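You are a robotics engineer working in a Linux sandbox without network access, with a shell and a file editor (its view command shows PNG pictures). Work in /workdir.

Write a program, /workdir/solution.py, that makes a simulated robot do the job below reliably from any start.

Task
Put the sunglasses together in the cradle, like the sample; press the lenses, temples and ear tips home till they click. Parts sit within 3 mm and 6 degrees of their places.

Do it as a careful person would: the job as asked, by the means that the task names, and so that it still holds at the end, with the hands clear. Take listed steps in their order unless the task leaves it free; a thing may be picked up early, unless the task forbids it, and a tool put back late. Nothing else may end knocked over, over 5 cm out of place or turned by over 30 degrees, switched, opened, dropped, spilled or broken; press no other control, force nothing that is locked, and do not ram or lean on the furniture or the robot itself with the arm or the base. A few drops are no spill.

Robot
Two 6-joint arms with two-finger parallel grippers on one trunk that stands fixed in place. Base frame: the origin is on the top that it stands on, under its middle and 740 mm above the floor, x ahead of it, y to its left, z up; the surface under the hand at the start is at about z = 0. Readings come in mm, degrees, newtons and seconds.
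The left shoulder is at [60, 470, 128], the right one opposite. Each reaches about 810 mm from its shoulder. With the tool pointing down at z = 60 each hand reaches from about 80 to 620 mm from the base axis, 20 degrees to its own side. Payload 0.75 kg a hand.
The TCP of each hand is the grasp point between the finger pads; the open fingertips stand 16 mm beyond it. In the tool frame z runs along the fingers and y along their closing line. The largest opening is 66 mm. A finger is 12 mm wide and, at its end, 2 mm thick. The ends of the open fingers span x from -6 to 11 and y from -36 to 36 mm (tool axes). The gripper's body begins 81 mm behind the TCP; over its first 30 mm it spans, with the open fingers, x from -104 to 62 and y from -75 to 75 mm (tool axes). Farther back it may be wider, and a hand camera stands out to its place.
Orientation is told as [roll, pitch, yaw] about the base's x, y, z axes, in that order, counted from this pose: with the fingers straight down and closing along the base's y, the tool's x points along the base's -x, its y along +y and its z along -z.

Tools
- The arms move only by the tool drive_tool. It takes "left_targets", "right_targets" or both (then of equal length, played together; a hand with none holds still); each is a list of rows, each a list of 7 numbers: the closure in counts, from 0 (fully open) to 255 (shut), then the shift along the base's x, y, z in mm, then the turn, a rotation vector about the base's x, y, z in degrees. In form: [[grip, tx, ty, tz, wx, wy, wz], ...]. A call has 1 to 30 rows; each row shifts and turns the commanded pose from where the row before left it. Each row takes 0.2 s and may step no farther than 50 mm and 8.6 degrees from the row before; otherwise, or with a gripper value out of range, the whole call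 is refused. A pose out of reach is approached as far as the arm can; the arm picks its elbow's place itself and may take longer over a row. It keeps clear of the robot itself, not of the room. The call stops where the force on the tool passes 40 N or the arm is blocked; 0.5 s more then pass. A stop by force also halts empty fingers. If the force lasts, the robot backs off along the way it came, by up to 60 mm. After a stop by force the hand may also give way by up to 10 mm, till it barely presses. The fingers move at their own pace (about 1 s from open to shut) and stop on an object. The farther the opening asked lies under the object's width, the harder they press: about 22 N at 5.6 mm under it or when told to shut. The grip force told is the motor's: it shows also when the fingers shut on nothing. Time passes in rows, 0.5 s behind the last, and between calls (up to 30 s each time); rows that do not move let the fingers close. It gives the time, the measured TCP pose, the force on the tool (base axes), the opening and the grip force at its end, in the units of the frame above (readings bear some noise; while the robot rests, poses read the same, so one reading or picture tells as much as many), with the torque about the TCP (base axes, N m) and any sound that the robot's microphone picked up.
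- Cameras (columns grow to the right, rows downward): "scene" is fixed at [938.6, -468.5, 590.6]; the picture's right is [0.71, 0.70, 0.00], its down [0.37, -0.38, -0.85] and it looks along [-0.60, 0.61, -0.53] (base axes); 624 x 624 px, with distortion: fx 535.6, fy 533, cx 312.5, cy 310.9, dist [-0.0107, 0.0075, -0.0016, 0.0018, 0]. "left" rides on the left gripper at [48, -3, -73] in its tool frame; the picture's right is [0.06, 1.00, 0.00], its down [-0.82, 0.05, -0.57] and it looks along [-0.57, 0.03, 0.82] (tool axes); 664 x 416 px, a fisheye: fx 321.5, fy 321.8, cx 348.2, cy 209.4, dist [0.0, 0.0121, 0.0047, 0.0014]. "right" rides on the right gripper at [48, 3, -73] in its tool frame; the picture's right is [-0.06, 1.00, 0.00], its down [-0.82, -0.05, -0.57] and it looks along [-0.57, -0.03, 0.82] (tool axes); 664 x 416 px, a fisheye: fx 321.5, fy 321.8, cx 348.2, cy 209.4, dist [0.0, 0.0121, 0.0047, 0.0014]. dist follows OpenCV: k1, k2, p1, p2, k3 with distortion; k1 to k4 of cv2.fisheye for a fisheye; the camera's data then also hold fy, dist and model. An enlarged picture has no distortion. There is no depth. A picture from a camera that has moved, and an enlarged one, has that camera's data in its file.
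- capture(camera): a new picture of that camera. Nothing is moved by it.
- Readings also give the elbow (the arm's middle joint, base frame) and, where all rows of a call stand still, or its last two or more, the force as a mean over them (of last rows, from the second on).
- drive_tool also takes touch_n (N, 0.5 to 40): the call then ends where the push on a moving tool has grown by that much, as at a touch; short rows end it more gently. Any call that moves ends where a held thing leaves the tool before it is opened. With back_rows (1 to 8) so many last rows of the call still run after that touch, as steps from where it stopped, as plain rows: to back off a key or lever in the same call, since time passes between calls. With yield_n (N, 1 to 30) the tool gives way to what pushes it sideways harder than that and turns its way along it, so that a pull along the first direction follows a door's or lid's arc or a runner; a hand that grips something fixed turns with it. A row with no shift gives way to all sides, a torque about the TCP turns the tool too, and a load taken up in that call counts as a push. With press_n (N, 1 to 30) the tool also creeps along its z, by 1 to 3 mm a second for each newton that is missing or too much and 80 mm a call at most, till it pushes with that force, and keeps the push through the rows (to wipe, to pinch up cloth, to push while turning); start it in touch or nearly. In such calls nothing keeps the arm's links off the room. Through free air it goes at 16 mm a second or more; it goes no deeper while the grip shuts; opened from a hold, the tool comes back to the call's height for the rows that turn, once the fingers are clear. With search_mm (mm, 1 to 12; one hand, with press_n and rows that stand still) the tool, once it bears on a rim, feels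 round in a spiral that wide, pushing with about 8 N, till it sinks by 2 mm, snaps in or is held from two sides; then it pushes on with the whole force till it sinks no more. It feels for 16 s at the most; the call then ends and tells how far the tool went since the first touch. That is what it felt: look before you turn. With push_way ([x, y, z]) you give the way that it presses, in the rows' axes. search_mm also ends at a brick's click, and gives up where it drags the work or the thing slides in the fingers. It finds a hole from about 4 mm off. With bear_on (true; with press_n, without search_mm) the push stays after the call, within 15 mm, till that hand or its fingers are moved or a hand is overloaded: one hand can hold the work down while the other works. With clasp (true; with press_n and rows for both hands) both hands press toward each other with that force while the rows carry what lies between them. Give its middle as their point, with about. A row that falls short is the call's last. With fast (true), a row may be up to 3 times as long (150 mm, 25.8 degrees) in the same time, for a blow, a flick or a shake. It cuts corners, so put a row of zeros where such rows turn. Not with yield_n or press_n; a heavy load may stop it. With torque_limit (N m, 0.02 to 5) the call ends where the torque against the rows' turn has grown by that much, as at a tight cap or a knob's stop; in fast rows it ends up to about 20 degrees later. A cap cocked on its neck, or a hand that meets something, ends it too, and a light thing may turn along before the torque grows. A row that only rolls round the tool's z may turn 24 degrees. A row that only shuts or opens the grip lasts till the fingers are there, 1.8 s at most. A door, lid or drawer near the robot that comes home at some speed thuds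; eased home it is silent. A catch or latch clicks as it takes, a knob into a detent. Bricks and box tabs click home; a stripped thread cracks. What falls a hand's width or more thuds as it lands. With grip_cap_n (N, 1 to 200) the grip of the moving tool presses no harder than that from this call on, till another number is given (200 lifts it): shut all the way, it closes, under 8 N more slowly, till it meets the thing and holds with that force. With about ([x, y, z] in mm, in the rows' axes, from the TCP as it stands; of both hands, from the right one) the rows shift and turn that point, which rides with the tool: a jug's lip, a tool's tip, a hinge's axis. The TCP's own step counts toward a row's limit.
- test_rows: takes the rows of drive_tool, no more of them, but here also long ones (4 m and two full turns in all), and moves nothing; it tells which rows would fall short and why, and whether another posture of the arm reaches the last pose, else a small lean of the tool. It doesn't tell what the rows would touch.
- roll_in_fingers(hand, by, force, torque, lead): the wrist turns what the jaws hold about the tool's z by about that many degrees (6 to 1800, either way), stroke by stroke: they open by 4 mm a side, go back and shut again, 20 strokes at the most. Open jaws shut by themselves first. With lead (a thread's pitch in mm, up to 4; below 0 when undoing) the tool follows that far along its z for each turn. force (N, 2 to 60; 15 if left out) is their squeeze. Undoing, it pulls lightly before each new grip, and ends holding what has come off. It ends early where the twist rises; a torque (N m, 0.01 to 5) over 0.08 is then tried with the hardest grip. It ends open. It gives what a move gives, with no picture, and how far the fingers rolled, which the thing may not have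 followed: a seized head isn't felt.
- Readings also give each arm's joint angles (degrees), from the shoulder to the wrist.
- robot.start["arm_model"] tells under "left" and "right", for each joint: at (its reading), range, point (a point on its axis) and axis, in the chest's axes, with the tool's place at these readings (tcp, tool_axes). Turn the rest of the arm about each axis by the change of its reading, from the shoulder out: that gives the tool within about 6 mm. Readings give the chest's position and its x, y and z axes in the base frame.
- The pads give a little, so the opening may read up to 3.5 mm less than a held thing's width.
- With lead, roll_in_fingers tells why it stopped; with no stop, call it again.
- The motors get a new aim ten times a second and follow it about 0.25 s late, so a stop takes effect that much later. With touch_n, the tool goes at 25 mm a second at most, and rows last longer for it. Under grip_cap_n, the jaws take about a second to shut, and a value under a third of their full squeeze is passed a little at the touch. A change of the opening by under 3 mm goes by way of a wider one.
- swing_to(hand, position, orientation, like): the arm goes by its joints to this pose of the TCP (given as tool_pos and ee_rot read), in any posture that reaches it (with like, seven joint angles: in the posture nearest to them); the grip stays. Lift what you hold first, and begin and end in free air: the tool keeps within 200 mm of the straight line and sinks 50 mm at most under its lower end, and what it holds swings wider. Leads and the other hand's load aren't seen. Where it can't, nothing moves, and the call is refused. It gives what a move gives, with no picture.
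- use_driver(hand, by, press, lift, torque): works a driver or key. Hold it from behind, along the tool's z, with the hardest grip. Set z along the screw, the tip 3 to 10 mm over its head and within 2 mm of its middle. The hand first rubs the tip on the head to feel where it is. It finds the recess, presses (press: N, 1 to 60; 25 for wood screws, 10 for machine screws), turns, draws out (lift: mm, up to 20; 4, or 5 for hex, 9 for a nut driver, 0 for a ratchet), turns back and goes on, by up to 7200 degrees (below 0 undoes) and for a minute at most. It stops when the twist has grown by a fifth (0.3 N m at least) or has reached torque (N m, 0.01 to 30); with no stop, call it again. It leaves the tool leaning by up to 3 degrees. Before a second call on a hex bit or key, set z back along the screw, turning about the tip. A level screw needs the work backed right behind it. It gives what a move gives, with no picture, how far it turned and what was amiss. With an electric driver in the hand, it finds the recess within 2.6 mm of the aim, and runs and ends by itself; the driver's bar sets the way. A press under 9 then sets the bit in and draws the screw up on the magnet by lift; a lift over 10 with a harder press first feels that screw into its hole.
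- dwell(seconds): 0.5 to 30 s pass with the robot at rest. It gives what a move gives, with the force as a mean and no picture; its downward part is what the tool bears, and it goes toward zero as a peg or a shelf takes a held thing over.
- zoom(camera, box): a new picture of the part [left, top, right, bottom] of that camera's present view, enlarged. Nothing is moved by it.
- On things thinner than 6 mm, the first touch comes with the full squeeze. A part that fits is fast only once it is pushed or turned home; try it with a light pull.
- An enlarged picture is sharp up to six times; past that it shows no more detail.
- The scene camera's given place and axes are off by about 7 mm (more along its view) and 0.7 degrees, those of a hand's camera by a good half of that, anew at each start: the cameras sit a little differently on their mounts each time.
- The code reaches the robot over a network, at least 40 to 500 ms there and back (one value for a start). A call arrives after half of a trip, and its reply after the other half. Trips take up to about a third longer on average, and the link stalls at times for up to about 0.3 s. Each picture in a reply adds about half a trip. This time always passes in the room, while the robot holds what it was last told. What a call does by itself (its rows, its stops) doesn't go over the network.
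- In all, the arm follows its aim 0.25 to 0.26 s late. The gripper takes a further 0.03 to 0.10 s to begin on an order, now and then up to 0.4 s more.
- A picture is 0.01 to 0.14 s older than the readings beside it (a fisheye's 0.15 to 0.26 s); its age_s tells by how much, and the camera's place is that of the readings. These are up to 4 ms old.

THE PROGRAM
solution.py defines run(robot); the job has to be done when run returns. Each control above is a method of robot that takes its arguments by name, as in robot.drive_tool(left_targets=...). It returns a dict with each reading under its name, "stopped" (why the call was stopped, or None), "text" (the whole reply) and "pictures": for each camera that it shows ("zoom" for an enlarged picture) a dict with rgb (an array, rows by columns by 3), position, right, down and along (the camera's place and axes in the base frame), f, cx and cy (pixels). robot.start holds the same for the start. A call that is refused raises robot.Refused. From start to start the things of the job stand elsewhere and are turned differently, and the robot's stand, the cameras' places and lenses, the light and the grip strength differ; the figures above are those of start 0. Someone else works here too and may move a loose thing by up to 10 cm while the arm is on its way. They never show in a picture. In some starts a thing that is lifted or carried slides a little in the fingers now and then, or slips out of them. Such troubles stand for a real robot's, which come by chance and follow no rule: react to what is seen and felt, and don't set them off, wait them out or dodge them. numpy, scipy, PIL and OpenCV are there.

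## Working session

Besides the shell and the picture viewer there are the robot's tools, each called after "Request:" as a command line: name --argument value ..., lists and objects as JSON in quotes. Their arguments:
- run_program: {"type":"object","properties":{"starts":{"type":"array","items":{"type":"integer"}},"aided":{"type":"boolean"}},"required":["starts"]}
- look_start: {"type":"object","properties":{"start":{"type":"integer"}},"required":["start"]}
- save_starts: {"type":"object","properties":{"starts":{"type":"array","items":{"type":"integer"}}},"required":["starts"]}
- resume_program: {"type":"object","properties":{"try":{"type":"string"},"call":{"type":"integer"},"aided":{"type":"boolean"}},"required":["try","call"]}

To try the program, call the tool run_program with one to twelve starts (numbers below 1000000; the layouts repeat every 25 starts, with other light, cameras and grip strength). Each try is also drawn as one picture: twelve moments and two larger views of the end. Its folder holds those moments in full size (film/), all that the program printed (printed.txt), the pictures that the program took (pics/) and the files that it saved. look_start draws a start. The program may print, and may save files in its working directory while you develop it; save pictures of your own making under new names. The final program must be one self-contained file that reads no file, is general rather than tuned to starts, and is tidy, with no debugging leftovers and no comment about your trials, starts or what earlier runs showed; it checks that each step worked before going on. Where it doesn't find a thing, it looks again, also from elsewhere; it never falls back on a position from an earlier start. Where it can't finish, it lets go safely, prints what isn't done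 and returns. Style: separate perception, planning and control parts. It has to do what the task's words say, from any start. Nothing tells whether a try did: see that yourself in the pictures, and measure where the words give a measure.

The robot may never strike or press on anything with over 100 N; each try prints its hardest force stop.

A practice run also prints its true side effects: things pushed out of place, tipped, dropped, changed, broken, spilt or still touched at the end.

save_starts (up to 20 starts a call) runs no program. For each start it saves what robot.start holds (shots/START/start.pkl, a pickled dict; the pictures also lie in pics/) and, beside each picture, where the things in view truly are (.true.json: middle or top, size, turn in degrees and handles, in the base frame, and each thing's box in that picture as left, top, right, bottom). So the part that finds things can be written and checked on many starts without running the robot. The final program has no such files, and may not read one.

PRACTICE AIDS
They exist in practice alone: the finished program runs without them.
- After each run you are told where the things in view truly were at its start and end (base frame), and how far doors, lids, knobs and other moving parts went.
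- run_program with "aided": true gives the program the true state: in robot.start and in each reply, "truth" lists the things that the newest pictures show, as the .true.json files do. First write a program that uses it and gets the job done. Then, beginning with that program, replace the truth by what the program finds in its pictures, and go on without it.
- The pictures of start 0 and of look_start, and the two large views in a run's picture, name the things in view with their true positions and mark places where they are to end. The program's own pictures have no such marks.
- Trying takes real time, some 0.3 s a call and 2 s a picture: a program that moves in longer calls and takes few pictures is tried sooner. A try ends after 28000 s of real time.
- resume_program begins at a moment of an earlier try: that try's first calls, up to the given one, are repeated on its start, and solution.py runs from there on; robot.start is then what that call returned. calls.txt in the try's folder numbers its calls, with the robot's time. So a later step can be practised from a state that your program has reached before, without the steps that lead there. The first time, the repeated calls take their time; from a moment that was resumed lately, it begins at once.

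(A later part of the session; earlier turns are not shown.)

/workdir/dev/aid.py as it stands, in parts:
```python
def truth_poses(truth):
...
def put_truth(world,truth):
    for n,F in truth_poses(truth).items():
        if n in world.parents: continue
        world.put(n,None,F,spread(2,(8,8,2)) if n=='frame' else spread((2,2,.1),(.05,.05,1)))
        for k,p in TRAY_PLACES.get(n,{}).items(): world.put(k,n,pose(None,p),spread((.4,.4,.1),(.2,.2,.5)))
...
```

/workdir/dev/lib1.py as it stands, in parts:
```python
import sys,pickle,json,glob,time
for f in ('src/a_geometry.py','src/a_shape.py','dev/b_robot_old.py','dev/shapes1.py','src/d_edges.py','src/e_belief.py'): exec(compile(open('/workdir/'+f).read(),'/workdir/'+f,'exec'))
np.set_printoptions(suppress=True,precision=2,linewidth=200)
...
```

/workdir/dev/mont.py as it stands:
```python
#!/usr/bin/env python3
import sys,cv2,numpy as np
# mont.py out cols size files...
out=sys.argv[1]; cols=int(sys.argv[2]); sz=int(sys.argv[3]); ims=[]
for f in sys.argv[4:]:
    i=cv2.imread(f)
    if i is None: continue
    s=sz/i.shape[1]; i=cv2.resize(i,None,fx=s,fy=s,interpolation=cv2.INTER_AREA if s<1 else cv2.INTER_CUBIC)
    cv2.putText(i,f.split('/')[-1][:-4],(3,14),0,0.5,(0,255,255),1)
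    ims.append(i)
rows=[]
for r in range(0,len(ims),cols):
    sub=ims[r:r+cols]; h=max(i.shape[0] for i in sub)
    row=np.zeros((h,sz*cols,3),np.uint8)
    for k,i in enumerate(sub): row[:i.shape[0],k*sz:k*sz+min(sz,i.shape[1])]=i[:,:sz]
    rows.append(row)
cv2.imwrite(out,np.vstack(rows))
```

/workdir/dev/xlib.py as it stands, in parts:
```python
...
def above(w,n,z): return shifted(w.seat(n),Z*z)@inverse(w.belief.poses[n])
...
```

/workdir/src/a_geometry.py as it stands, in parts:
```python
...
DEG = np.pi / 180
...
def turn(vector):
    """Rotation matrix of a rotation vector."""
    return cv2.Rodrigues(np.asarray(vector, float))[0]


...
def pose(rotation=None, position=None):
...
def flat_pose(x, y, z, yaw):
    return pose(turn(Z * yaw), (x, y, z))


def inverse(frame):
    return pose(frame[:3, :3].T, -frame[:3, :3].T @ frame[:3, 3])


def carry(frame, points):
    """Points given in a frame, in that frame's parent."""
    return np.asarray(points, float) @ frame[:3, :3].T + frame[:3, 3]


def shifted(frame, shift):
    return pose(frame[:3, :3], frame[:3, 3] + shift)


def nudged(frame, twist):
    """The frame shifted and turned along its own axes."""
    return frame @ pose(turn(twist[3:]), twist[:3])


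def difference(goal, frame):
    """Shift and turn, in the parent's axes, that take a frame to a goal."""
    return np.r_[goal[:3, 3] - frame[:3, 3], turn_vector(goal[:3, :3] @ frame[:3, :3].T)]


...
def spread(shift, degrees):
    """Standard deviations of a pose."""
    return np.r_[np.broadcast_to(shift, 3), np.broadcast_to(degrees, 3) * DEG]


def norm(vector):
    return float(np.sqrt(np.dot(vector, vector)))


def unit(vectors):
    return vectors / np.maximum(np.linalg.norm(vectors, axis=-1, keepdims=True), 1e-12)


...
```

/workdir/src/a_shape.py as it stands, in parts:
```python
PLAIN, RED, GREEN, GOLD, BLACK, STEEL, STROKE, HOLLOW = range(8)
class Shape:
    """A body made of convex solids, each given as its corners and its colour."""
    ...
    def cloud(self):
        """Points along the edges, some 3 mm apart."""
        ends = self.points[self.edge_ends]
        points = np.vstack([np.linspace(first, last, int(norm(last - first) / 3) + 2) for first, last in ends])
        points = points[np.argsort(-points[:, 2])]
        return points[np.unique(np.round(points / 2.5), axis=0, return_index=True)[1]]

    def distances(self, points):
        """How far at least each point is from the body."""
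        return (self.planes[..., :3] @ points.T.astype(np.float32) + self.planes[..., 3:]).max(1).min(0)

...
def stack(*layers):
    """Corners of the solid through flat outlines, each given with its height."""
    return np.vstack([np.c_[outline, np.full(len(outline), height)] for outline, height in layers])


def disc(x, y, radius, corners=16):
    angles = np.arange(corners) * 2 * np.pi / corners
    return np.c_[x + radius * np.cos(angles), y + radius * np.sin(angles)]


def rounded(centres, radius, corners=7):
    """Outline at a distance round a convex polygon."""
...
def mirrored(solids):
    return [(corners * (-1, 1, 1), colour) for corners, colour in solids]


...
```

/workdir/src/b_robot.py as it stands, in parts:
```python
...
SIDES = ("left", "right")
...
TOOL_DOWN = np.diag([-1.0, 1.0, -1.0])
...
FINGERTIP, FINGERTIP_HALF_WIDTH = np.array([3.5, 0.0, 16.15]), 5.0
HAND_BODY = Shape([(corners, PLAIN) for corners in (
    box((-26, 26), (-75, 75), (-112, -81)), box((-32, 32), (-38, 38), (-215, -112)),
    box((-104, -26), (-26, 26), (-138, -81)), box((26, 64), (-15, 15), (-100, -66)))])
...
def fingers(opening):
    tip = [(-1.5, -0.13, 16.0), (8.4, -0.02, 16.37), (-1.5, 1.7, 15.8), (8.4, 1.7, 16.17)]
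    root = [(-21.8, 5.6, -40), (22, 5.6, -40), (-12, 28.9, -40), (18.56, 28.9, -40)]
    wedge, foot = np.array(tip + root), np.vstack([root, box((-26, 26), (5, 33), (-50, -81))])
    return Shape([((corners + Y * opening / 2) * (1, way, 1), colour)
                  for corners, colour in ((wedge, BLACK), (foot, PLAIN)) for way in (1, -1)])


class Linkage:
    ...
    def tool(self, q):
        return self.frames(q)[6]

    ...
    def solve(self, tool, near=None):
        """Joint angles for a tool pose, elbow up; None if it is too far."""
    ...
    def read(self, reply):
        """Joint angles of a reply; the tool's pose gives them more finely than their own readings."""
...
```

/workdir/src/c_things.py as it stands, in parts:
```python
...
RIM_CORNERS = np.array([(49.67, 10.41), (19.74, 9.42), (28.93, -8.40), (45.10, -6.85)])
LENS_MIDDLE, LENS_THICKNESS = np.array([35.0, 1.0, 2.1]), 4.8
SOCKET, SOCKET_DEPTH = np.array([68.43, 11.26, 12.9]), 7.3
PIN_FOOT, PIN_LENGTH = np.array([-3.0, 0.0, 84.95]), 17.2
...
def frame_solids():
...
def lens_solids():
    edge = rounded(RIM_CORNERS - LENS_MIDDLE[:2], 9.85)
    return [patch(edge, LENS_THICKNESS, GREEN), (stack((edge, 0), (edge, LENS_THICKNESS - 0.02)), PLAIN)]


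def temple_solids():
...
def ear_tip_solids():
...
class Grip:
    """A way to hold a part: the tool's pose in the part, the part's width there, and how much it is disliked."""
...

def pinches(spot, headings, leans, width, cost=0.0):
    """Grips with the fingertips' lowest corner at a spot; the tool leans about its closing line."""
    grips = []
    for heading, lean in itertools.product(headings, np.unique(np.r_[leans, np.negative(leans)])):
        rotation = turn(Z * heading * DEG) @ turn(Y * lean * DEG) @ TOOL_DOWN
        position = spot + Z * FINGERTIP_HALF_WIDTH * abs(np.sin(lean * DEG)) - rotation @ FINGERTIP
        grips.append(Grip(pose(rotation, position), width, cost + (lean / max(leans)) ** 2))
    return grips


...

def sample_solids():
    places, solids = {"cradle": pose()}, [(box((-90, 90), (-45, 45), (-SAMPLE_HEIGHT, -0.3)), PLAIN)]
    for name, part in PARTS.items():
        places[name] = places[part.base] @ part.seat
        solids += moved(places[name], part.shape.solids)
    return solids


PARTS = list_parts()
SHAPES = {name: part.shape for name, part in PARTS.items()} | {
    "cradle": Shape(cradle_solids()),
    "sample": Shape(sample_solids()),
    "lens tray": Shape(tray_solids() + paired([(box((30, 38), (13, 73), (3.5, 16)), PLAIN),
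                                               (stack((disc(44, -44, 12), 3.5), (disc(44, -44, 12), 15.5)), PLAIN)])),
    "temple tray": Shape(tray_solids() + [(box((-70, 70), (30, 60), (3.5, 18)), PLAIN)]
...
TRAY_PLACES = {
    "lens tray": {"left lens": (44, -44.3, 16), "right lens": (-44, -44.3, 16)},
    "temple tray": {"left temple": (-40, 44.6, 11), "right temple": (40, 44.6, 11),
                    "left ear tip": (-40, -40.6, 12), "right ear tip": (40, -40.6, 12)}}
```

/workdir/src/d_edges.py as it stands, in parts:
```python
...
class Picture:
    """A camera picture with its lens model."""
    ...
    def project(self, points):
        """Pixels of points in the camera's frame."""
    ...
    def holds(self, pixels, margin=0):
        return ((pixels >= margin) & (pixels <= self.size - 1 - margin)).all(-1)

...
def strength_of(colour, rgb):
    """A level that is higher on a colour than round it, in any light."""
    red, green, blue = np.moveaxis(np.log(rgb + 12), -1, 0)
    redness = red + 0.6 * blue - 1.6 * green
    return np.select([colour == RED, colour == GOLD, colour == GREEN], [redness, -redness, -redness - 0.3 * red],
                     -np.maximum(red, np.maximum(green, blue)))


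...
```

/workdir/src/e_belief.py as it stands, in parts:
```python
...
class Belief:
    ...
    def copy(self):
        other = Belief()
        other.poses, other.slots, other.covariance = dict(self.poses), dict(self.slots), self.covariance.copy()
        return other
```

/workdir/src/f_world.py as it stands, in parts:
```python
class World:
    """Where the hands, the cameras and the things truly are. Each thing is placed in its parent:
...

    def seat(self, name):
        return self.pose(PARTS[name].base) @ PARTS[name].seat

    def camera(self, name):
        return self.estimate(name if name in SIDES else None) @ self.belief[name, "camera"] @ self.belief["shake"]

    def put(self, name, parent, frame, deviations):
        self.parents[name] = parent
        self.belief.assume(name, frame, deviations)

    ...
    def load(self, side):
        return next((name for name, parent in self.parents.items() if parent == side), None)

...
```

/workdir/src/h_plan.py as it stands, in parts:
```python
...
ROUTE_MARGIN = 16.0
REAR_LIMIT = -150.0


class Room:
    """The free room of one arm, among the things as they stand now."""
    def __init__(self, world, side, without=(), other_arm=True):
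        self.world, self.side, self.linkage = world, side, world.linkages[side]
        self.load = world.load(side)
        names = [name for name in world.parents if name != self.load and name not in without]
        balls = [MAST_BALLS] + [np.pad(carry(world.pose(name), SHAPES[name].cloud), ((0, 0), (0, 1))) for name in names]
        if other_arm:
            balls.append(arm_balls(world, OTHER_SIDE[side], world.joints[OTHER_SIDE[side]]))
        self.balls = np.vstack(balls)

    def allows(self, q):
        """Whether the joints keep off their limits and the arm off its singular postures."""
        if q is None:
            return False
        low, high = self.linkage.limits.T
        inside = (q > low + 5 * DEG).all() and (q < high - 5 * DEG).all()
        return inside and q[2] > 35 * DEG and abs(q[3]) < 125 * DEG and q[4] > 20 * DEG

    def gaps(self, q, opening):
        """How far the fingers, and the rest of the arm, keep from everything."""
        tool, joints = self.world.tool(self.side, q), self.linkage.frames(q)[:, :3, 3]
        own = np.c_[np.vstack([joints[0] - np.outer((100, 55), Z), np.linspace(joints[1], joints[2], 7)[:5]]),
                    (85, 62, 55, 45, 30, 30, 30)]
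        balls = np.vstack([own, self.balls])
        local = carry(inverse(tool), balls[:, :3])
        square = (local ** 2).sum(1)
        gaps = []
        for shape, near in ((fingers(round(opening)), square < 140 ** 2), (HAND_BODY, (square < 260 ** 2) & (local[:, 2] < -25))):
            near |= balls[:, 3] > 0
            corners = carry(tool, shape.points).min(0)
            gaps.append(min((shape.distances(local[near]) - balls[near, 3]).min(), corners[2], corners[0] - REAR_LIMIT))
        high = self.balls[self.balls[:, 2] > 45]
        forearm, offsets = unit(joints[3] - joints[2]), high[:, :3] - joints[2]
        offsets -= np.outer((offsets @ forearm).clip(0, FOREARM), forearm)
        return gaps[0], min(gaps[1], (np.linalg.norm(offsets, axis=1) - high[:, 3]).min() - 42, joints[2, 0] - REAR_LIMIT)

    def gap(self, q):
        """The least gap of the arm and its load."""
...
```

```bash
cd /workdir; cat >> src/c_things.py <<'E'

REDDISH, DARK, CLEAR = range(3)


def list_marks():
    """For each thing, groups of points that look reddish, dark or clear from afar."""
    def rims(radius):
        points = stack((rounded(RIM_CORNERS, radius, 2), 5))
        return np.vstack([points, points * (-1, 1, 1)])

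    def around(points, radius):
        return (points[:, None] + stack((disc(0, 0, radius, 4), 0))).reshape(-1, 3)

    pegs = SHAPES["cradle"].centres[SHAPES["cradle"].colours == BLACK]
    stem, hook = np.outer(np.linspace(12, 80, 5), Z), np.vstack([5 * Z, SHAPES["left ear tip"].centres])
    marks = {"cradle": [(DARK, pegs), (CLEAR, around(pegs, 8))], "frame": [(REDDISH, rims(11)), (CLEAR, rims(0))],
             "sample": [(REDDISH, rims(12)), (DARK, rims(2))]}
    for side, way in zip(SIDES, (-1, 1)):
        inner, outer = ((rims(radius)[:8] - LENS_MIDDLE * (1, 1, 0)) * (way, 1, 1) for radius in (7, 15))
        marks[side + " lens"] = [(DARK, np.vstack([inner, inner * (0.3, 0.3, 1)])), (CLEAR, outer)]
        marks[side + " temple"] = [(REDDISH, stem), (CLEAR, around(stem[::2], 14))]
        marks[side + " ear tip"] = [(DARK, hook), (CLEAR, around(hook[::2], 12))]
    return marks


MARKS = list_marks()
E
cat > src/d_search.py <<'E'
class TableView:
    """A wide picture laid out as seen from above, in which to look for things by their marks."""

    CELL, CELLS, BORDER = 3.0, 280, 34

    def __init__(self, picture, eye, free):
        self.picture, self.eye, self.layers = picture, eye, {}
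        self.corner = eye[:2, 3] + 0.7 * eye[2, 3] * eye[:2, 2] - self.CELL * self.CELLS / 2
        rgb = cv2.GaussianBlur(picture.rgb, (0, 0), 0.7)
        level, redness = np.log(rgb[..., 1] + 12), strength_of(np.array(RED), rgb)
        ground = cv2.morphologyEx(level, cv2.MORPH_CLOSE, np.ones((int(60 * picture.focal[0] / eye[2, 3]) | 1,) * 2))
        dim = np.clip((ground - level - 0.4) / 0.4, 0, 1)
        reddish = np.clip((redness - np.median(redness) - 0.1) / 0.2, 0, 1) * (ground - level > 0.15)
        clear = (1 - np.maximum(dim, reddish)) * (level > np.percentile(level, 70) - 1)
        self.maps = cv2.dilate(np.dstack([reddish, dim * (1 - reddish), clear]) * free[..., None], np.ones((3, 3)))

    def layer(self, level):
        """The maps for points at one height, made tolerant by a few mm."""
        if level not in self.layers:
            steps = np.arange(self.CELLS) * self.CELL
            points = np.dstack(np.broadcast_arrays(self.corner[0] + steps[:, None], self.corner[1] + steps, level * self.CELL))
            pixels = self.picture.project(carry(inverse(self.eye), points)).astype(np.float32)
            maps = cv2.remap(self.maps, pixels, None, cv2.INTER_LINEAR)
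            for share in (0.9, 0.7):
                maps = np.maximum(maps, share * cv2.dilate(maps, cv2.getStructuringElement(cv2.MORPH_CROSS, (3, 3))))
            self.layers[level] = [np.pad(maps[..., kind], self.BORDER) for kind in (REDDISH, DARK, CLEAR)]
        return self.layers[level]

    def candidates(self, marks, count=6):
        """Scores and poses on the table at which these marks match, the best first."""
        yaws, peaks = np.arange(0, 360, 6) * DEG, []
        for yaw in yaws:
            score = 1.0
            for kind, points in marks:
                cells = np.round(points @ turn(Z * yaw).T / self.CELL + (self.BORDER, self.BORDER, 0)).astype(int)
                score = score * sum(self.layer(z)[kind][x:x + self.CELLS, y:y + self.CELLS] for x, y, z in cells) / len(cells)
            for _ in range(3):
                spot = np.unravel_index(score.argmax(), score.shape)
                peaks.append((score[spot] ** (2 / len(marks)), flat_pose(*(self.corner + np.array(spot) * self.CELL), 0, yaw)))
                cv2.circle(score, (int(spot[1]), int(spot[0])), 12, 0, -1)
        best = []
        for score, place in sorted(peaks, key=lambda peak: -peak[0]):
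            if len(best) < count and all(norm(difference(place, other) / spread(25, 25)) > 1 for _, other in best):
                best.append((score, place))
        return best


E
cat > /tmp/t4.py <<'E'
exec(open('/workdir/dev/lib2.py').read())
def free_of(w,cam,pic):
    free=np.ones(pic.rgb.shape[:2],np.float32); eye=inverse(w.camera(cam).pose)
    for corners,_ in fingers(w.openings[cam]).solids[:2]:
        P=carry(eye@w.tool(cam),corners); P=np.vstack([np.linspace(a,b,6) for a in P for b in P])
        cv2.fillConvexPoly(free,cv2.convexHull(pic.project(P).astype(np.int32)),0)
    return cv2.erode(free,np.ones((25,25)))
def marks_of(n):
    if n in TRAY_PLACES: return [(k,p+np.array(q)) for c,q in TRAY_PLACES[n].items() for k,p in MARKS[c]]
    return [(k,p+Z*{'cradle':14,'sample':30,'frame':6}[n]) for k,p in MARKS[n]]
def test(tag,w,cam,pic,T):
    eye=w.camera(cam).pose; free=free_of(w,cam,pic); t0=time.time(); V=TableView(pic,eye,free); out=f'{tag:10s}'
    for n in ('cradle','sample','frame','lens tray','temple tray'):
        M=marks_of(n); C=V.candidates(M); vis=0; good=[]
        if n in T:
            F=T[n].copy(); F[2,3]=0; P=carry(F,np.vstack([p for k,p in M])); u=pic.project(carry(inverse(eye),P)); ok=pic.holds(u)&(np.abs(P[:,:2]-V.corner-420).max(1)<420); u=u[ok].astype(int); vis=free[u[:,1],u[:,0]].sum()/len(ok)
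            good=[(i,s) for i,(s,G) in enumerate(C) if norm(difference(F,G)/spread(70,20))<1]
        bad=[s for s,G in C if n not in T or norm(difference(F,G)[:2])>110]
        out+=f'| v{vis:.1f} '+(f'#{good[0][0]} {good[0][1]:.2f}' if good else '   --  ')+(f' f{bad[0]:.2f}' if bad else '      ')+('*' if vis>.9 and (not good or good[0][1]<.6) else ' ')
    print(out,f'{time.time()-t0:.1f}'); return V
for s in range(25):
    st=pickle.load(open(f'/workdir/shots/{s}/start.pkl','rb')); w=World(st); T=truth_poses(pickle.load(open(f'/workdir/shots/{s}/truth.pkl','rb')))
    for cam in SIDES: test(f'{s} {cam}',w,cam,Picture(st['pictures'][cam]),T)
E
python3 /tmp/t4.py
```

```text
0 left    | v0.3    --   f0.42 | v0.0    --   f0.07 | v0.0    --   f0.24 | v0.0    --   f0.63 | v1.0 #0 0.87 f0.03  0.4
0 right   | v0.3    --   f0.54 | v0.0    --   f0.36 | v1.0 #0 0.99       | v0.3    --   f0.67 | v0.2    --   f0.56  0.4
1 left    | v0.1    --   f0.50 | v0.0    --   f0.21 | v0.0    --   f0.06 | v0.0    --   f0.70 | v0.0    --   f0.17  0.4
1 right   | v0.0    --   f0.67 | v0.0    --   f0.49 | v0.0    --   f0.27 | v0.0    --   f0.67 | v0.0    --   f0.34  0.4
2 left    | v0.0    --   f0.57 | v0.0    --   f0.35 | v0.0    --   f0.53 | v0.0    --   f0.66 | v0.0    --   f0.30  0.4
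2 right   | v0.0    --   f0.64 | v0.0    --   f0.22 | v0.0    --   f0.10 | v0.0    --   f0.68 | v0.0    --   f0.33  0.4
3 left    | v0.2    --   f0.47 | v0.0    --   f0.31 | v1.0 #0 1.00       | v0.0    --   f0.65 | v0.8    --   f0.24  0.4
3 right   | v0.5    --   f0.60 | v0.0    --   f0.16 | v1.0 #0 0.99       | v1.0 #0 0.95 f0.65 | v0.4    --   f0.20  0.4
4 left    | v1.0 #0 0.89 f0.59 | v0.0    --   f0.33 | v0.0    --   f0.48 | v0.0    --   f0.78 | v0.8 #0 0.94 f0.21  0.4
4 right   | v0.7 #0 0.68 f0.66 | v0.0    --   f0.18 | v0.0    --   f0.31 | v1.0 #0 0.97 f0.71 | v0.1    --   f0.25  0.4
5 left    | v0.4    --   f0.49 | v0.0    --   f0.33 | v0.0    --   f0.47 | v0.2    --   f0.66 | v1.0 #0 0.89 f0.20  0.4
5 right   | v0.7    --   f0.61 | v0.0    --   f0.11 | v0.9 #2 0.32      *| v1.0 #0 0.96 f0.72 | v0.8 #0 0.46 f0.16  0.4
6 left    | v0.0    --   f0.51 | v0.6 #0 0.42       | v0.2    --   f0.56 | v0.0    --   f0.62 | v0.0    --   f0.03  0.4
6 right   | v0.0    --   f0.52 | v1.0 #1 0.93       | v0.0    --   f0.57 | v0.0    --   f0.79 | v0.0    --   f0.07  0.4
7 left    | v0.5    --   f0.46 | v0.0    --   f0.09 | v0.3 #2 0.36 f0.33 | v0.0    --   f0.59 | v0.8    --   f0.16  0.4
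7 right   | v0.3    --   f0.61 | v0.0    --   f0.14 | v0.4 #0 0.44       | v0.4    --   f0.70 | v0.0    --   f0.22  0.4
8 left    | v0.3 #5 0.36 f0.40 | v0.0    --   f0.09 | v0.0    --   f0.13 | v0.0    --   f0.62 | v0.8 #0 0.61 f0.19  0.4
8 right   | v0.7    --   f0.66 | v0.0    --   f0.21 | v0.0    --   f0.43 | v1.0 #1 0.85 f0.65 | v0.4    --   f0.12  0.4
9 left    | v0.0    --   f0.34 | v0.5 #0 0.29       | v0.0    --   f0.55 | v0.0    --   f0.41 | v0.0    --   f0.32  0.4
9 right   | v0.3    --   f0.57 | v0.7 #0 0.64       | v0.0    --   f0.59 | v0.0    --   f0.65 | v0.0    --   f0.44  0.4
10 left   | v0.9 #0 0.92       | v0.0    --   f0.44 | v0.0    --   f0.50 | v0.0    --   f0.61 | v0.5    --   f0.31  0.4
10 right  | v0.8 #0 0.70       | v0.0    --   f0.35 | v0.5    --         | v1.0 #0 0.97 f0.67 | v0.1    --   f0.46  0.4
11 left   | v0.2    --   f0.48 | v0.0    --   f0.42 | v0.0    --   f0.53 | v0.0    --   f0.61 | v0.9 #0 0.77 f0.18  0.4
11 right  | v0.4    --   f0.63 | v0.0    --   f0.37 | v1.0 #1 0.96       | v0.4    --   f0.68 | v0.1    --   f0.27  0.4
12 left   | v0.9 #0 0.78 f0.49 | v0.0    --   f0.20 | v0.0    --   f0.51 | v0.1    --   f0.66 | v0.8    --   f0.18  0.4
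12 right  | v0.7 #0 0.61 f0.55 | v0.0    --   f0.11 | v0.0    --   f0.28 | v1.0 #0 0.95 f0.70 | v0.3 #0 0.22 f0.07  0.4
13 left   | v0.7 #0 0.72 f0.60 | v0.0    --   f0.40 | v0.0    --   f0.50 | v0.0    --   f0.62 | v0.8    --   f0.39  0.4
13 right  | v1.0 #0 0.99 f0.53 | v0.0    --   f0.15 | v0.8 #0 0.60       | v0.2    --   f0.53 | v0.1    --   f0.48  0.4
14 left   | v0.8 #5 0.51 f0.55 | v0.0    --   f0.35 | v0.0    --   f0.48 | v0.1    --   f0.69 | v1.0 #0 0.89 f0.21  0.4
14 right  | v0.7    --   f0.66 | v0.0    --   f0.43 | v1.0 #1 0.82       | v0.9 #1 0.92 f0.69 | v0.4    --   f0.44  0.4
15 left   | v0.4    --   f0.73 | v0.0    --   f0.36 | v0.5    --         | v0.0    --   f0.82 | v0.8 #0 0.50 f0.19  0.4
15 right  | v0.6    --   f0.64 | v0.0    --   f0.59 | v1.0 #0 0.91       | v0.9 #0 0.97       | v0.2    --   f0.56  0.4
16 left   | v0.6    --         | v0.0    --   f0.29 | v0.0    --   f0.50 | v0.0    --   f0.65 | v0.5    --   f0.23  0.4
16 right  | v0.5    --   f0.65 | v0.0    --   f0.56 | v1.0 #0 0.96       | v0.9 #5 0.64 f0.66 | v0.4    --   f0.45  0.4
17 left   | v0.0    --   f0.58 | v0.5 #1 0.42       | v0.6    --         | v0.0    --   f0.77 | v0.0    --   f0.41  0.4
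17 right  | v0.0    --   f0.71 | v1.0 #0 0.91       | v0.0    --   f0.63 | v0.0    --   f0.82 | v0.0    --   f0.56  0.4
18 left   | v0.1    --   f0.65 | v0.0    --   f0.13 | v0.0    --   f0.55 | v0.0    --   f0.71 | v0.0    --   f0.18  0.4
18 right  | v0.1    --   f0.55 | v0.0    --   f0.13 | v0.2    --         | v0.0    --   f0.67 | v0.0    --   f0.19  0.4
19 left   | v0.8    --   f0.68 | v0.0    --   f0.31 | v0.0    --   f0.44 | v0.5    --   f0.65 | v0.7    --   f0.24  0.4
19 right  | v0.5    --   f0.64 | v0.0    --   f0.17 | v0.5    --         | v1.0 #0 0.99 f0.72 | v0.4    --   f0.31  0.4
20 left   | v0.0    --   f0.73 | v0.0    --   f0.40 | v0.0    --   f0.52 | v0.0    --   f0.75 | v0.0    --   f0.38  0.4
20 right  | v0.0    --   f0.73 | v0.0    --   f0.39 | v0.6    --         | v0.0    --   f0.71 | v0.0    --   f0.16  0.4
21 left   | v0.6    --   f0.67 | v0.0    --   f0.09 | v0.0    --   f0.35 | v0.2    --   f0.77 | v1.0 #0 0.90 f0.08  0.4
21 right  | v0.8 #0 0.92 f0.63 | v0.0    --   f0.21 | v0.6    --         | v0.8 #1 0.91       | v0.3    --   f0.43  0.4
22 left   | v0.0    --   f0.62 | v0.0    --   f0.39 | v0.0    --   f0.51 | v0.0    --   f0.67 | v0.0    --   f0.47  0.4
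22 right  | v0.3    --   f0.52 | v0.0    --   f0.16 | v0.0    --   f0.21 | v0.0    --   f0.61 | v0.1    --   f0.20  0.4
23 left   | v0.0    --   f0.42 | v0.0    --   f0.03 | v0.0    --   f0.04 | v0.0    --   f0.61 | v0.0    --   f0.00  0.4
23 right  | v0.0    --   f0.71 | v0.0    --   f0.34 | v0.0    --   f0.38 | v0.0    --   f0.74 | v0.0    --   f0.35  0.4
24 left   | v0.0    --   f0.76 | v0.0    --   f0.39 | v0.0    --   f0.54 | v0.0    --   f0.79 | v0.0    --   f0.42  0.4
24 right  | v0.1    --   f0.54 | v0.0    --   f0.19 | v0.0    --   f0.34 | v0.0    --   f0.62 | v0.3    --   f0.11  0.4
```

```bash
cd /workdir; cat > /tmp/t5.py <<'E'
exec(open('/tmp/t4.py').read().split('def test')[0])
st=pickle.load(open(f'/workdir/shots/0/start.pkl','rb')); w=World(st); pic=Picture(st['pictures']['left']); free=cv2.erode(free_of(w,'left',pic),np.ones((9,9)))
def viewpoint(world,side,target,height=330):
    sh=world.linkages[side].shoulder; d=np.array(target[:2])-sh[:2]; dist=norm(d); heading=np.arctan2(d[1],d[0])
    r=np.clip(dist-40,200,430); lean=np.arctan2(dist-r+48,height+73)-17*DEG
    return pose(turn(Z*heading)@turn(-Y*lean)@TOOL_DOWN,np.r_[sh[:2]+r*unit(d),height])
rng=np.random.default_rng(0); N=1500
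XY=np.c_[rng.uniform(-100,490,N),rng.uniform(-20,460,N)]; XY=XY[(np.linalg.norm(XY-[60,470],axis=1)>170)&(np.linalg.norm(XY,axis=1)>110)]
P=np.array([carry(flat_pose(x,y,14,rng.uniform(0,7)),[(-78,10,0),(78,10,0),(-35,-25,0),(35,-25,0),(35,25,0),(-35,25,0)]) for x,y in XY])
for H in (280,340,400):
    cov={}
    for tx in range(-80,500,40):
        for ty in range(-40,480,40):
            T=viewpoint(w,'left',(tx,ty),H); q=w.solve('left',T)
            R=Room(w,'left',other_arm=False)
            if not R.allows(q) or R.gap(q)<25: continue
            eye=T@w.belief.poses['left','camera']; u=pic.project(carry(inverse(eye),P)); ok=pic.holds(u,10); u=u.clip(0,pic.size-1).astype(int)
            d=P-eye[:3,3]; ok&=(free[u[...,1],u[...,0]]>0)&(np.hypot(d[...,0],d[...,1])<-d[...,2]*.85)
            cov[tx,ty]=ok.all(1)
    done=np.zeros(len(P),bool); out=[]
    for i in range(8):
        k=max(cov,key=lambda k:(cov[k]&~done).sum()); done|=cov[k]; out.append((k,float(done.mean().round(2))))
    print(H,len(cov),out)
E
python3 /tmp/t5.py; python3 dev/mont.py /tmp/m.jpg 4 480 $(for s in 1 2 6 17 18 22 23 24; do echo shots/$s/pics/*scene.png; done)
```

```text
280 159 [((280, 200), 0.19), ((120, 280), 0.35), ((360, 120), 0.48), ((40, 280), 0.59), ((160, 440), 0.69), ((400, 40), 0.76), ((0, 320), 0.81), ((200, 120), 0.86)]
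340 104 [((280, 200), 0.33), ((160, 280), 0.55), ((160, 160), 0.69), ((400, 80), 0.79), ((0, 240), 0.86), ((240, 360), 0.91), ((360, 200), 0.94), ((280, 120), 0.97)]Traceback (most recent call last):
  File "/tmp/t5.py", line 22, in <module>
    k=max(cov,key=lambda k:(cov[k]&~done).sum()); done|=cov[k]; out.append((k,float(done.mean().round(2))))
ValueError: max() iterable argument is empty
```

View /tmp/m.jpg

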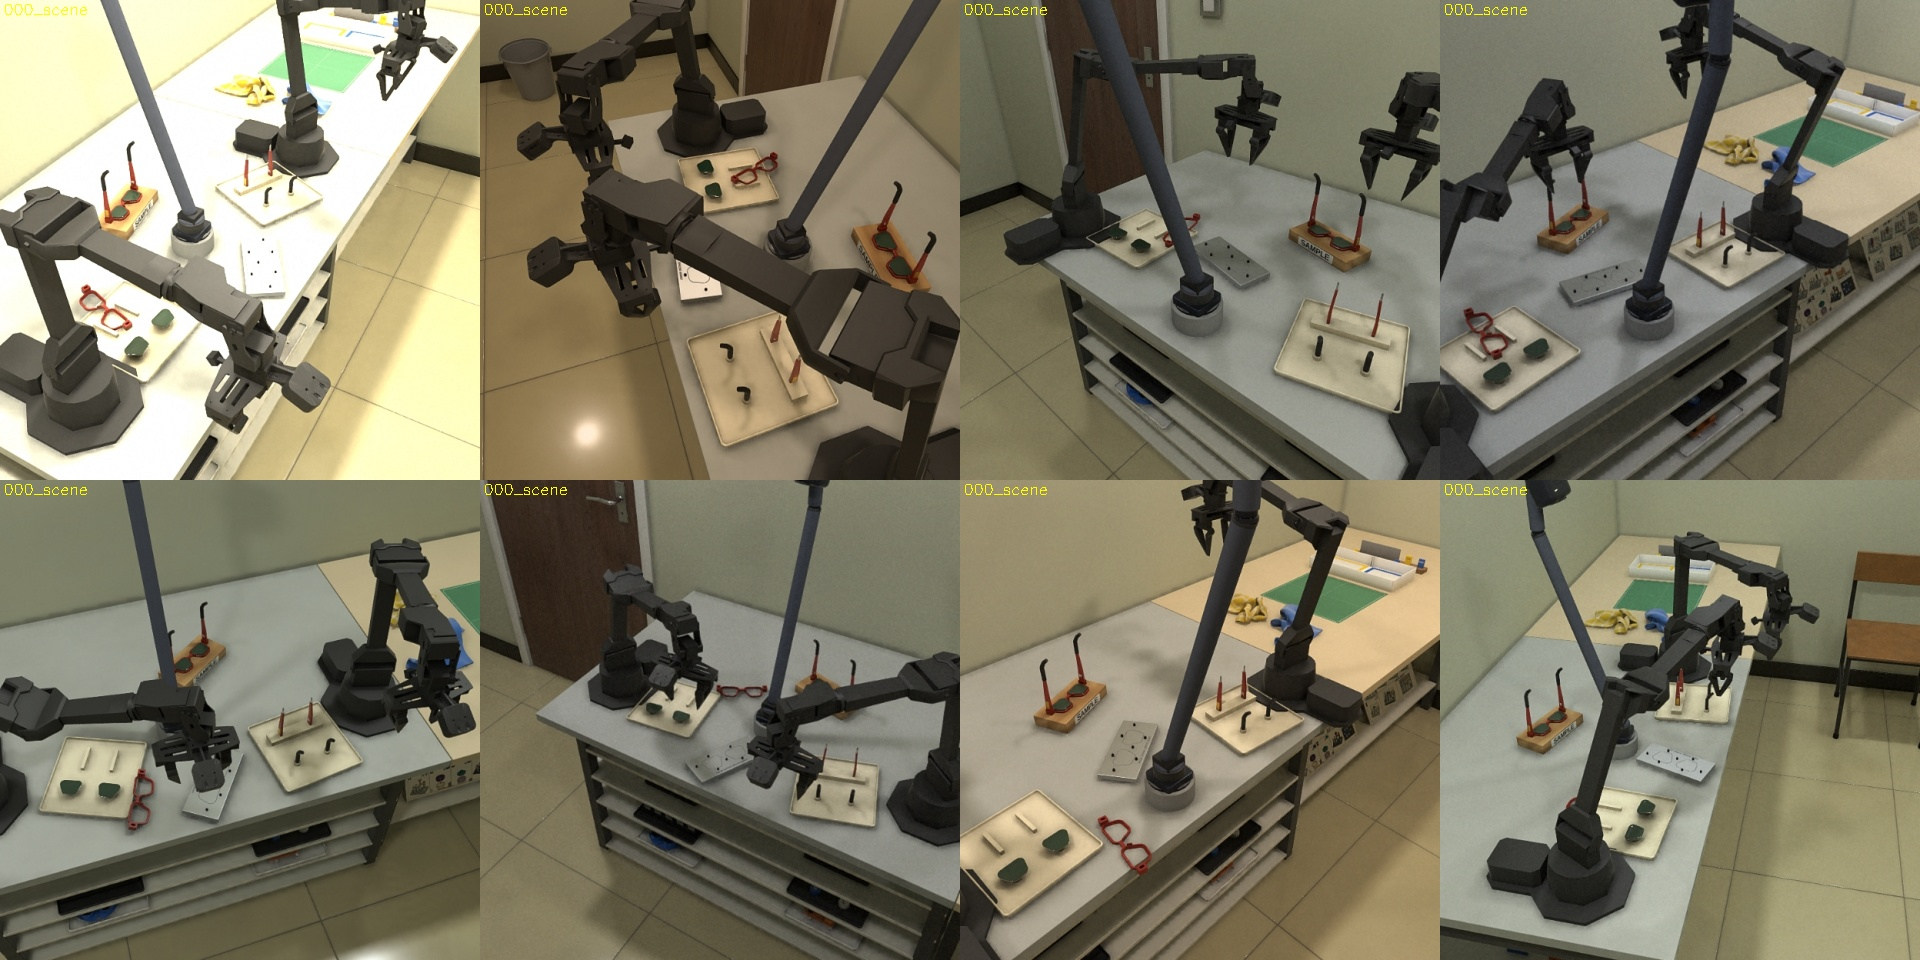

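```bash
cd /workdir; python3 - <<'E'
s=open('src/c_things.py').read()
a=s.index('def pinches('); b=s.index('def sample_solids')
s=s[:a]+'''def pinches(spot, headings, most_lean, width, cost=0.0):
    """Grips with the fingertips' lowest corner at a spot; the tool leans about its closing line."""
    grips = []
    for heading, flip, share in itertools.product(headings, (0, 180), np.linspace(-1, 1, 13)):
        lean = share * most_lean * DEG
        rotation = turn(Z * (heading + flip) * DEG) @ turn(Y * lean) @ TOOL_DOWN
        position = spot + Z * FINGERTIP_HALF_WIDTH * abs(np.sin(lean)) - rotation @ FINGERTIP
        camera_on_top = max(rotation[2, 0], 0)
        grips.append(Grip(pose(rotation, position), width, cost + share ** 2 + 0.6 * camera_on_top))
    return grips


@dataclass
class Place:
    """A pose in a parent. A part goes down into it and first meets it depth above."""
    parent: str | None
    pose: np.ndarray
    depth: float


@dataclass
class Part:
    kind: str
    shape: Shape
    seat: Place
    grips: list


def list_parts():
    grips = []
    for way in (-1, 1):
        grips += pinches((69.5 * way, SOCKET[1], 4), [0], 45, 16.7)
        grips += pinches((SOCKET[0] * way, SOCKET[1], 8), [90], 36, 12.8, 1.2)
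    parts = {"frame": Part("frame", Shape(frame_solids()), Place("cradle", pose(), 6.9), grips)}
    for kind, (side, way) in itertools.product(("lens", "temple", "ear tip"), zip(SIDES, (-1, 1))):
        if kind == "lens":
            solids, base, spot, depth = lens_solids(), "frame", LENS_MIDDLE, 2.9
            grips = pinches((1.0 * way, 0.1, 2.0), [3.6 * way], 24, 37.2)
            for first, last in RIM_CORNERS[[(0, 2), (1, 3)], :] - LENS_MIDDLE[:2]:
                middle, across = (first + last) / 2 * (way, 1), (last - first) * (way, 1)
                grips += pinches(np.r_[middle, 2.0], [np.arctan2(-across[0], across[1]) / DEG], 24, norm(across) + 19.7, 1.2)
        elif kind == "temple":
            solids, base, spot, depth, grips = temple_solids(), "frame", SOCKET - Z * SOCKET_DEPTH, SOCKET_DEPTH, []
            for height, cost in ((18, 0), (32, 0.5)):
                grips += pinches(Z * height, [90], 60, 5.5, cost) + pinches(Z * height, [0], 60, 12.6, cost + 0.8)
        else:
            solids, base, spot, depth = ear_tip_solids(), side + " temple", PIN_FOOT, PIN_LENGTH
            grips = pinches(Z * 10, range(0, 180, 15), 72, 10)
        seat = Place(base, pose(None, spot * (way, 1, 1)), depth)
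        parts[f"{side} {kind}"] = Part(kind, Shape(solids if way > 0 else mirrored(solids)), seat, grips)
    return parts


'''+s[b:]
s=s.replace("places[name] = places[part.base] @ part.seat","places[name] = places[part.seat.parent] @ part.seat.pose")
open('src/c_things.py','w').write(s)
E
python3 - <<'E'
exec(open('/workdir/dev/lib2.py').read())
for g in PARTS['left temple'].grips[:13]:
    print(g.tool[:3,0].round(2),g.tool[:3,2].round(2),carry(g.tool,[48,0,-73]).round(),round(g.cost,2))
E
```

```text
[-0.   -0.5  -0.87] [ 0.    0.87 -0.5 ] [ -0. -99.  28.] 1.0
[-0.   -0.64 -0.77] [ 0.    0.77 -0.64] [ -0. -97.  45.] 0.69
[-0.   -0.77 -0.64] [ 0.    0.64 -0.77] [ -0. -91.  61.] 0.44
[-0.   -0.87 -0.5 ] [ 0.    0.5  -0.87] [ -0. -83.  75.] 0.25
[-0.   -0.94 -0.34] [ 0.    0.34 -0.94] [ -0. -72.  88.] 0.11
[-0.   -0.98 -0.17] [ 0.    0.17 -0.98] [ -0. -59.  99.] 0.03
[-0. -1.  0.] [ 0.  0. -1.] [ -0. -44. 107.] 0.0
[-0.   -0.98  0.17] [-0.   -0.17 -0.98] [ -0. -28. 114.] 0.13
[-0.   -0.94  0.34] [-0.   -0.34 -0.94] [ -0. -11. 119.] 0.32
[-0.   -0.87  0.5 ] [-0.   -0.5  -0.87] [  0.   6. 120.] 0.55
[-0.   -0.77  0.64] [-0.   -0.64 -0.77] [  0.  23. 118.] 0.83
[-0.   -0.64  0.77] [-0.   -0.77 -0.64] [  0.  40. 113.] 1.15
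[-0.   -0.5   0.87] [-0.   -0.87 -0.5 ] [  0.  55. 105.] 1.52
```

```bash
cd /workdir; python3 - <<'E'
s=open('src/h_plan.py').read()
a=s.index('@dataclass\nclass Transfer')
s=s[:a]+'''@dataclass
class Transfer:
    """How one arm takes a part from one place to another."""
    name: str
    side: str
    grip: Grip
    origin: Place
    goal: Place
    cost: float

    @property
    def retreat(self):
        """How far back along the fingers the hand is clear of the part."""
        return FINGERTIP[2] + 30 - max(carry(inverse(self.grip.tool), SHAPES[self.name].points)[:, 2].min(), -70)


def strain(q, tool):
    """How badly a posture suits fine work: stretched, near the straight wrist, or leaning across the arm."""
    across = tool[:3, 2] @ (-np.sin(q[0]), np.cos(q[0]), 0)
    return (28 * DEG / (q[2] - 11 * DEG)) ** 3 + (22 * DEG / q[4]) ** 3 + 2 * across ** 2 + 0.2 * (q[5] / np.pi) ** 4


class Planner:
    """Plans how a part gets to its seat."""

    def __init__(self, world, name):
        self.world, self.name, self.part = world, name, PARTS[name]
        self.rooms = {side: Room(world, side, [name], other_arm=False) for side in SIDES}
        self.holds = list(itertools.product(SIDES, self.part.grips))

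    def strains(self, place):
        """For each hold, its strain at a place; infinite where it does not reach."""
        frame, result = self.world.locate(place), np.full(len(self.holds), np.inf)
        for number, (side, grip) in enumerate(self.holds):
            q = self.world.linkages[side].solve(frame @ grip.tool)
            if self.rooms[side].allows(q):
                result[number] = strain(q, frame @ grip.tool)
        return result

    def tightness(self, transfer, place):
        """A cost for how narrowly the hand gets to a place and away; infinite if it does not."""
        room, tool = self.rooms[transfer.side], self.world.locate(place) @ transfer.grip.tool
        stations = [(tool, 5), (shifted(tool, Z * (place.depth + 30)), 0)]
        stations += [(backed(tool, share * transfer.retreat), 14) for share in (0.5, 1)]
        q, cost = None, 0.0
        for tool, slack in stations:
            q = self.world.solve(transfer.side, tool, q)
            if not room.allows(q):
                return np.inf
            finger_gap, hand_gap = room.gaps(q, transfer.grip.width + slack)
            if finger_gap < -0.5 or hand_gap < 5:
                return np.inf
            cost = max(cost, (8 / hand_gap) ** 2 + 1 / (finger_gap + 1.5))
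        return cost

    def options(self, origin, goal, strains):
        costs = np.array([grip.cost for _, grip in self.holds]) + strains
        return [Transfer(self.name, *self.holds[number], origin, goal, costs[number])
                for number in np.argsort(costs) if costs[number] < WORST_COST]

    def best(self, options):
        best = None
        for option in options:
            if best and option.cost >= best.cost:
                break
            if HAND_BODY.distances(carry(inverse(option.grip.tool), self.part.shape.cloud)).min() > 8:
                option.cost += self.tightness(option, option.origin) + self.tightness(option, option.goal)
                if option.cost < (best.cost if best else WORST_COST):
                    best = option
        return best

    def next_transfer(self):
        """The transfer to the seat or, if that is better, to a place on the table to go on from; or None."""
        seat = self.part.seat
        origin = Place(self.world.parents[self.name], self.world.belief.poses[self.name], seat.depth)
        first, last = 0.3 * self.strains(origin), self.strains(seat)
        best = self.best(self.options(origin, seat, first + last))
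        least = best.cost if best else np.inf
        for spot in self.table_places() if least > 2 * RELAY_COST else ():
            between = 0.3 * self.strains(spot)
            there = self.best(self.options(origin, spot, first + between)[:12])
            onward = there and self.best(self.options(spot, seat, between + last)[:12])
            if onward and there.cost + onward.cost + RELAY_COST < least:
                best, least = there, there.cost + onward.cost + RELAY_COST
        return best

    def table_places(self, count=30):
        """Free places for the part between the things, where there must be table."""
        world, chance = self.world, np.random.default_rng(0)
        others = [(SHAPES[name], world.pose(name)) for name in world.parents if name != self.name]
        posts = np.array([(0, 0)] + [linkage.shoulder[:2] for linkage in world.linkages.values()])
        standing = np.vstack([carry(frame, shape.points) for shape, frame in others])
        table = ConvexHull(np.vstack([posts, standing[standing[:, 2] < 5, :2]])).equations
        for _ in range(3000 if self.part.kind in ("frame", "lens") else 0):
            place = flat_pose(*chance.uniform((60, -260, 0, -np.pi), (450, 260, 0, np.pi)))
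            points = carry(place, self.part.shape.cloud[::5])
            if ((points[:, :2] @ table[:, :2].T + table[:, 2]).max() < -5
                    and (np.linalg.norm(points[:, None, :2] - posts, axis=2) > (80, 140, 140)).all()
                    and all(shape.distances(carry(inverse(frame), points)).min() > 15 for shape, frame in others)):
                yield Place(None, place, 0.0)
                count -= 1
                if count == 0:
                    return


def viewpoint(world, side, target, height, swing=0.0):
    """A posture from which a hand's camera looks down on a point of the table, or None."""
    room, shoulder = Room(world, side, other_arm=False), world.linkages[side].shoulder[:2]
    way = np.asarray(target)[:2] - shoulder
    for drop, short in itertools.product((0, 25, 50, 80), (40, 90, 0, 150)):
        radius = np.clip(norm(way) - short, 200, 470 - short)
        lean = np.arctan2(norm(way) - radius + 48, height - drop + 73) - 17 * DEG
        rotation = turn(Z * (np.arctan2(way[1], way[0]) + swing)) @ turn(-Y * lean) @ TOOL_DOWN
        q = world.solve(side, pose(rotation, np.r_[shoulder + radius * unit(way), height - drop]))
        if room.allows(q) and room.gap(q) > 30:
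            return q
    return None


'''
s=s.replace("REAR_LIMIT = -150.0\n","WORST_COST, RELAY_COST = 8.0, 1.3\n")
s=s.replace("(85, 62, 55, 45, 30, 30, 30)","(85, 62, 42, 35, 28, 28, 28)").replace("REAR_LIMIT","self.rear")
s=s.replace("""        if other_arm:
""","""        self.rear = min([-150.0] + [world.pose(name)[0, 3] - 130 for name in world.parents])
        if other_arm:
""")
s=s.replace("q[2] > 35 * DEG","q[2] > 30 * DEG")
open('src/h_plan.py','w').write(s)
s=open('src/a_geometry.py').read()
s=s.replace('''def nudged(''','''def backed(frame, distance):
    """The frame drawn back along its own z."""
    return shifted(frame, -distance * frame[:3, 2])


def nudged(''')
open('src/a_geometry.py','w').write(s)
s=open('src/f_world.py').read()
s=s.replace('''    def seat(self, name):
        return self.pose(PARTS[name].base) @ PARTS[name].seat
''','''    def locate(self, place):
        return self.pose(place.parent) @ place.pose
''')
open('src/f_world.py','w').write(s)
E
cat > /tmp/p1.py <<'E'
exec(open('/workdir/dev/lib2.py').read())
for s in (map(int,sys.argv[1:]) if sys.argv[1:] else range(25)):
    st=pickle.load(open(f'/workdir/shots/{s}/start.pkl','rb')); w=World(st); put_truth(w,pickle.load(open(f'/workdir/shots/{s}/truth.pkl','rb'))); t0=time.time()
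    print(f'{s:2d}',end=' |')
    for kind in ('frame','lens','temple','ear tip'):
        todo=[n for n in PARTS if PARTS[n].kind==kind]
        while todo:
            O=[o for o in (Planner(w,n).next_transfer() for n in todo) if o]
            if not O:
                for n in todo: print('  -------------  ',end='|'); w.put(n,PARTS[n].seat.parent,PARTS[n].seat.pose,spread(1,1))
                break
            o=max(O,key=lambda o:norm(w.locate(PARTS[o.name].seat)[:2,3]-w.linkages[o.side].shoulder[:2])); n=o.name
            for k in range(3):
                print(f'{n[0].upper()}{o.side[0]} w{o.grip.width:2.0f} {np.arcsin(-o.grip.tool[2,0])/DEG:3.0f} {o.cost:3.1f}',end='>' if o.goal.parent is None else '|')
                w.put(n,o.goal.parent,o.goal.pose,spread(1,1))
                if o.goal.parent: break
                o=Planner(w,n).next_transfer()
            todo.remove(n)
    print(f'{time.time()-t0:.1f}')
E
python3 /tmp/p1.py
```

```text
 0 |Fr w17  15 0.9|Lr w37  -0 0.5>Ll w37  -4 1.4|Rr w37  24 2.6|Rl w 6  10 0.7|Ll w 6  -0 0.4|Rl w10  12 0.6|Ll w10  12 0.6|18.0
 1 |Fr w17  15 0.8|Lr w37  -4 1.3|Rr w37 -12 1.8|Rl w13 -10 2.1|Ll w 6  -0 0.4|Rl w10  12 0.7|Ll w10  -0 0.4|2.9
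 2 |Fr w17  -0 0.7|Rr w37 -12 1.7|Lr w37  -4 1.2|Ll w 6  30 1.6|Rl w 6  -0 0.3|Ll w10  24 0.9|Rl w10  -0 0.5|2.3
 3 |Fl w17   8 0.6|Lr w37   4 1.4|Rr w37  -4 1.2|Rl w 6  -0 0.8|Ll w 6  -0 0.4|Rl w10  12 0.6|Ll w10  -0 0.4|2.8
 4 |Fr w17  -0 0.5|Rr w37   8 1.4|Lr w37  -4 1.2|Rl w 6  10 0.6|Ll w 6  -0 0.4|Rl w10  12 0.5|Ll w10  12 0.5|2.7
 5 |Fr w17  -0 0.5|Lr w37  -8 1.5|Rr w37  -4 1.3|Rl w 6  20 1.0|  -------------  |Ll w10  36 1.5|Rl w10  36 0.9|1.0
 6 |Fl w17  -0 0.4|Ll w37  -4 1.3|Rl w37 -20 2.8|Lr w 6  -0 0.7|Rr w13  20 1.6|Rr w10 -24 1.3|Lr w10  -0 0.5|10.4
 7 |Fl w17  -0 0.7|Lr w37  -0 0.6>Ll w37  -4 1.5|Rr w37  -0 0.6>Rl w37  12 1.9|Rl w13 -20 4.0|Ll w 6  -0 0.4|Rl w10 -24 1.5|Ll w10  12 0.5|14.5
 8 |Fr w17  15 1.0|Lr w37 -20 2.9|Rr w37  -8 2.0|Ll w 6  20 1.2|  -------------  |Ll w10  24 0.7|  -------------  |6.4
 9 |Fl w17  -0 0.4|Ll w37  -4 1.3|Rl w37 -16 2.7|Rr w 6  30 1.6|Lr w 6  -0 0.4|Rr w10  24 0.8|Lr w10  -0 0.5|8.6
10 |Fr w17  -0 0.3>Fl w17  -0 0.5|Lr w37  -0 0.5>Ll w37   4 1.4|Rr w37  -0 0.5>Rl w37  -4 1.3|Ll w 6  10 0.7|Rl w 6  -0 0.4|Ll w10  12 0.5|Rl w10  -0 0.4|27.6
11 |Fr w13  18 2.1|Lr w50 -16 3.5|Rr w50 -16 3.3|Rl w 6  20 1.1|  -------------  |Lr w10  60 4.2|Rl w10  24 0.7|17.4
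12 |Fr w17   8 1.2|Lr w37  -8 1.5|Rr w37  -4 1.3|Ll w 6  20 0.8|Rl w 6  10 0.5|Ll w10  24 0.7|Rl w10  12 0.6|2.1
13 |Fr w17  15 0.9|Rr w37   4 1.3|Lr w37  -4 1.2|Rl w 6  40 1.7|Ll w 6  30 1.0|Rl w10  48 2.0|Ll w10  36 1.2|1.0
14 |Fr w17  -0 0.4|Rr w37   4 1.2|Lr w37  -4 1.1|Ll w 6  20 0.8|Rl w 6  20 0.6|Ll w10  24 0.8|Rl w10  24 0.8|1.2
15 |Fr w17  -0 0.6|Rr w37   4 1.2|Lr w37  -4 1.2|Rl w 6  20 0.9|Ll w 6  10 0.4|Rl w10  24 0.8|Ll w10  -0 0.5|2.5
16 |Fr w17  15 1.4|Rr w37 -24 3.3|Lr w37 -12 2.1|Rl w 6  30 1.3|Ll w 6  -0 0.4|Rl w10  24 0.9|Ll w10  12 0.5|7.3
17 |Fl w17  -0 0.5|Ll w37  -4 1.4|Rl w37   4 1.4|Rr w 6  20 1.2|Lr w 6  -0 0.3|Rr w10  24 0.9|Lr w10  -0 0.5|3.0
18 |Fr w17  15 0.9|Lr w37  -8 1.6|Rr w37   4 1.3|Rl w 6  -0 0.7|Ll w 6  -0 0.4|Rl w10  -0 0.5|Ll w10  -0 0.4|3.0
19 |Fr w17  -0 0.6|Lr w37   4 1.2|Rr w37  -4 1.2|Ll w 6  20 0.8|Rl w 6  10 0.6|Ll w10  24 0.7|Rl w10  24 0.7|1.5
20 |Fr w17  -0 0.4|Rr w37   8 2.2|Lr w37   4 1.3|Ll w 6  10 0.8|Rl w 6  10 0.8|Ll w10  12 0.7|Rl w10  -0 0.5|2.7
21 |Fr w17  -0 0.5|Rr w37  12 1.8|Lr w37  -4 1.4|Rl w 6  50 2.0|Ll w 6  20 0.8|Rl w10  36 1.4|Ll w10  24 1.0|0.9
22 |Fr w17  22 1.3|Rr w37  12 2.6|Lr w37  -4 1.2|Ll w 6  10 0.9|Rl w 6  10 0.9|Ll w10  24 0.8|Rl w10  -0 0.5|2.6
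23 |Fl w17   8 0.9|Rl w37  -8 2.8|Ll w37 -12 1.8|Lr w 6  -0 1.0|Rr w 6  20 1.3|Lr w10  -0 0.6|Rr w10 -12 0.8|7.8
24 |Fr w17  -0 0.5|Rr w37 -12 1.1>Rr w37  -4 1.6|Lr w37  -4 1.2|Ll w 6  10 0.8|Rl w 6  20 1.4|Ll w10  12 0.7|Rl w10  -0 0.6|7.1
```

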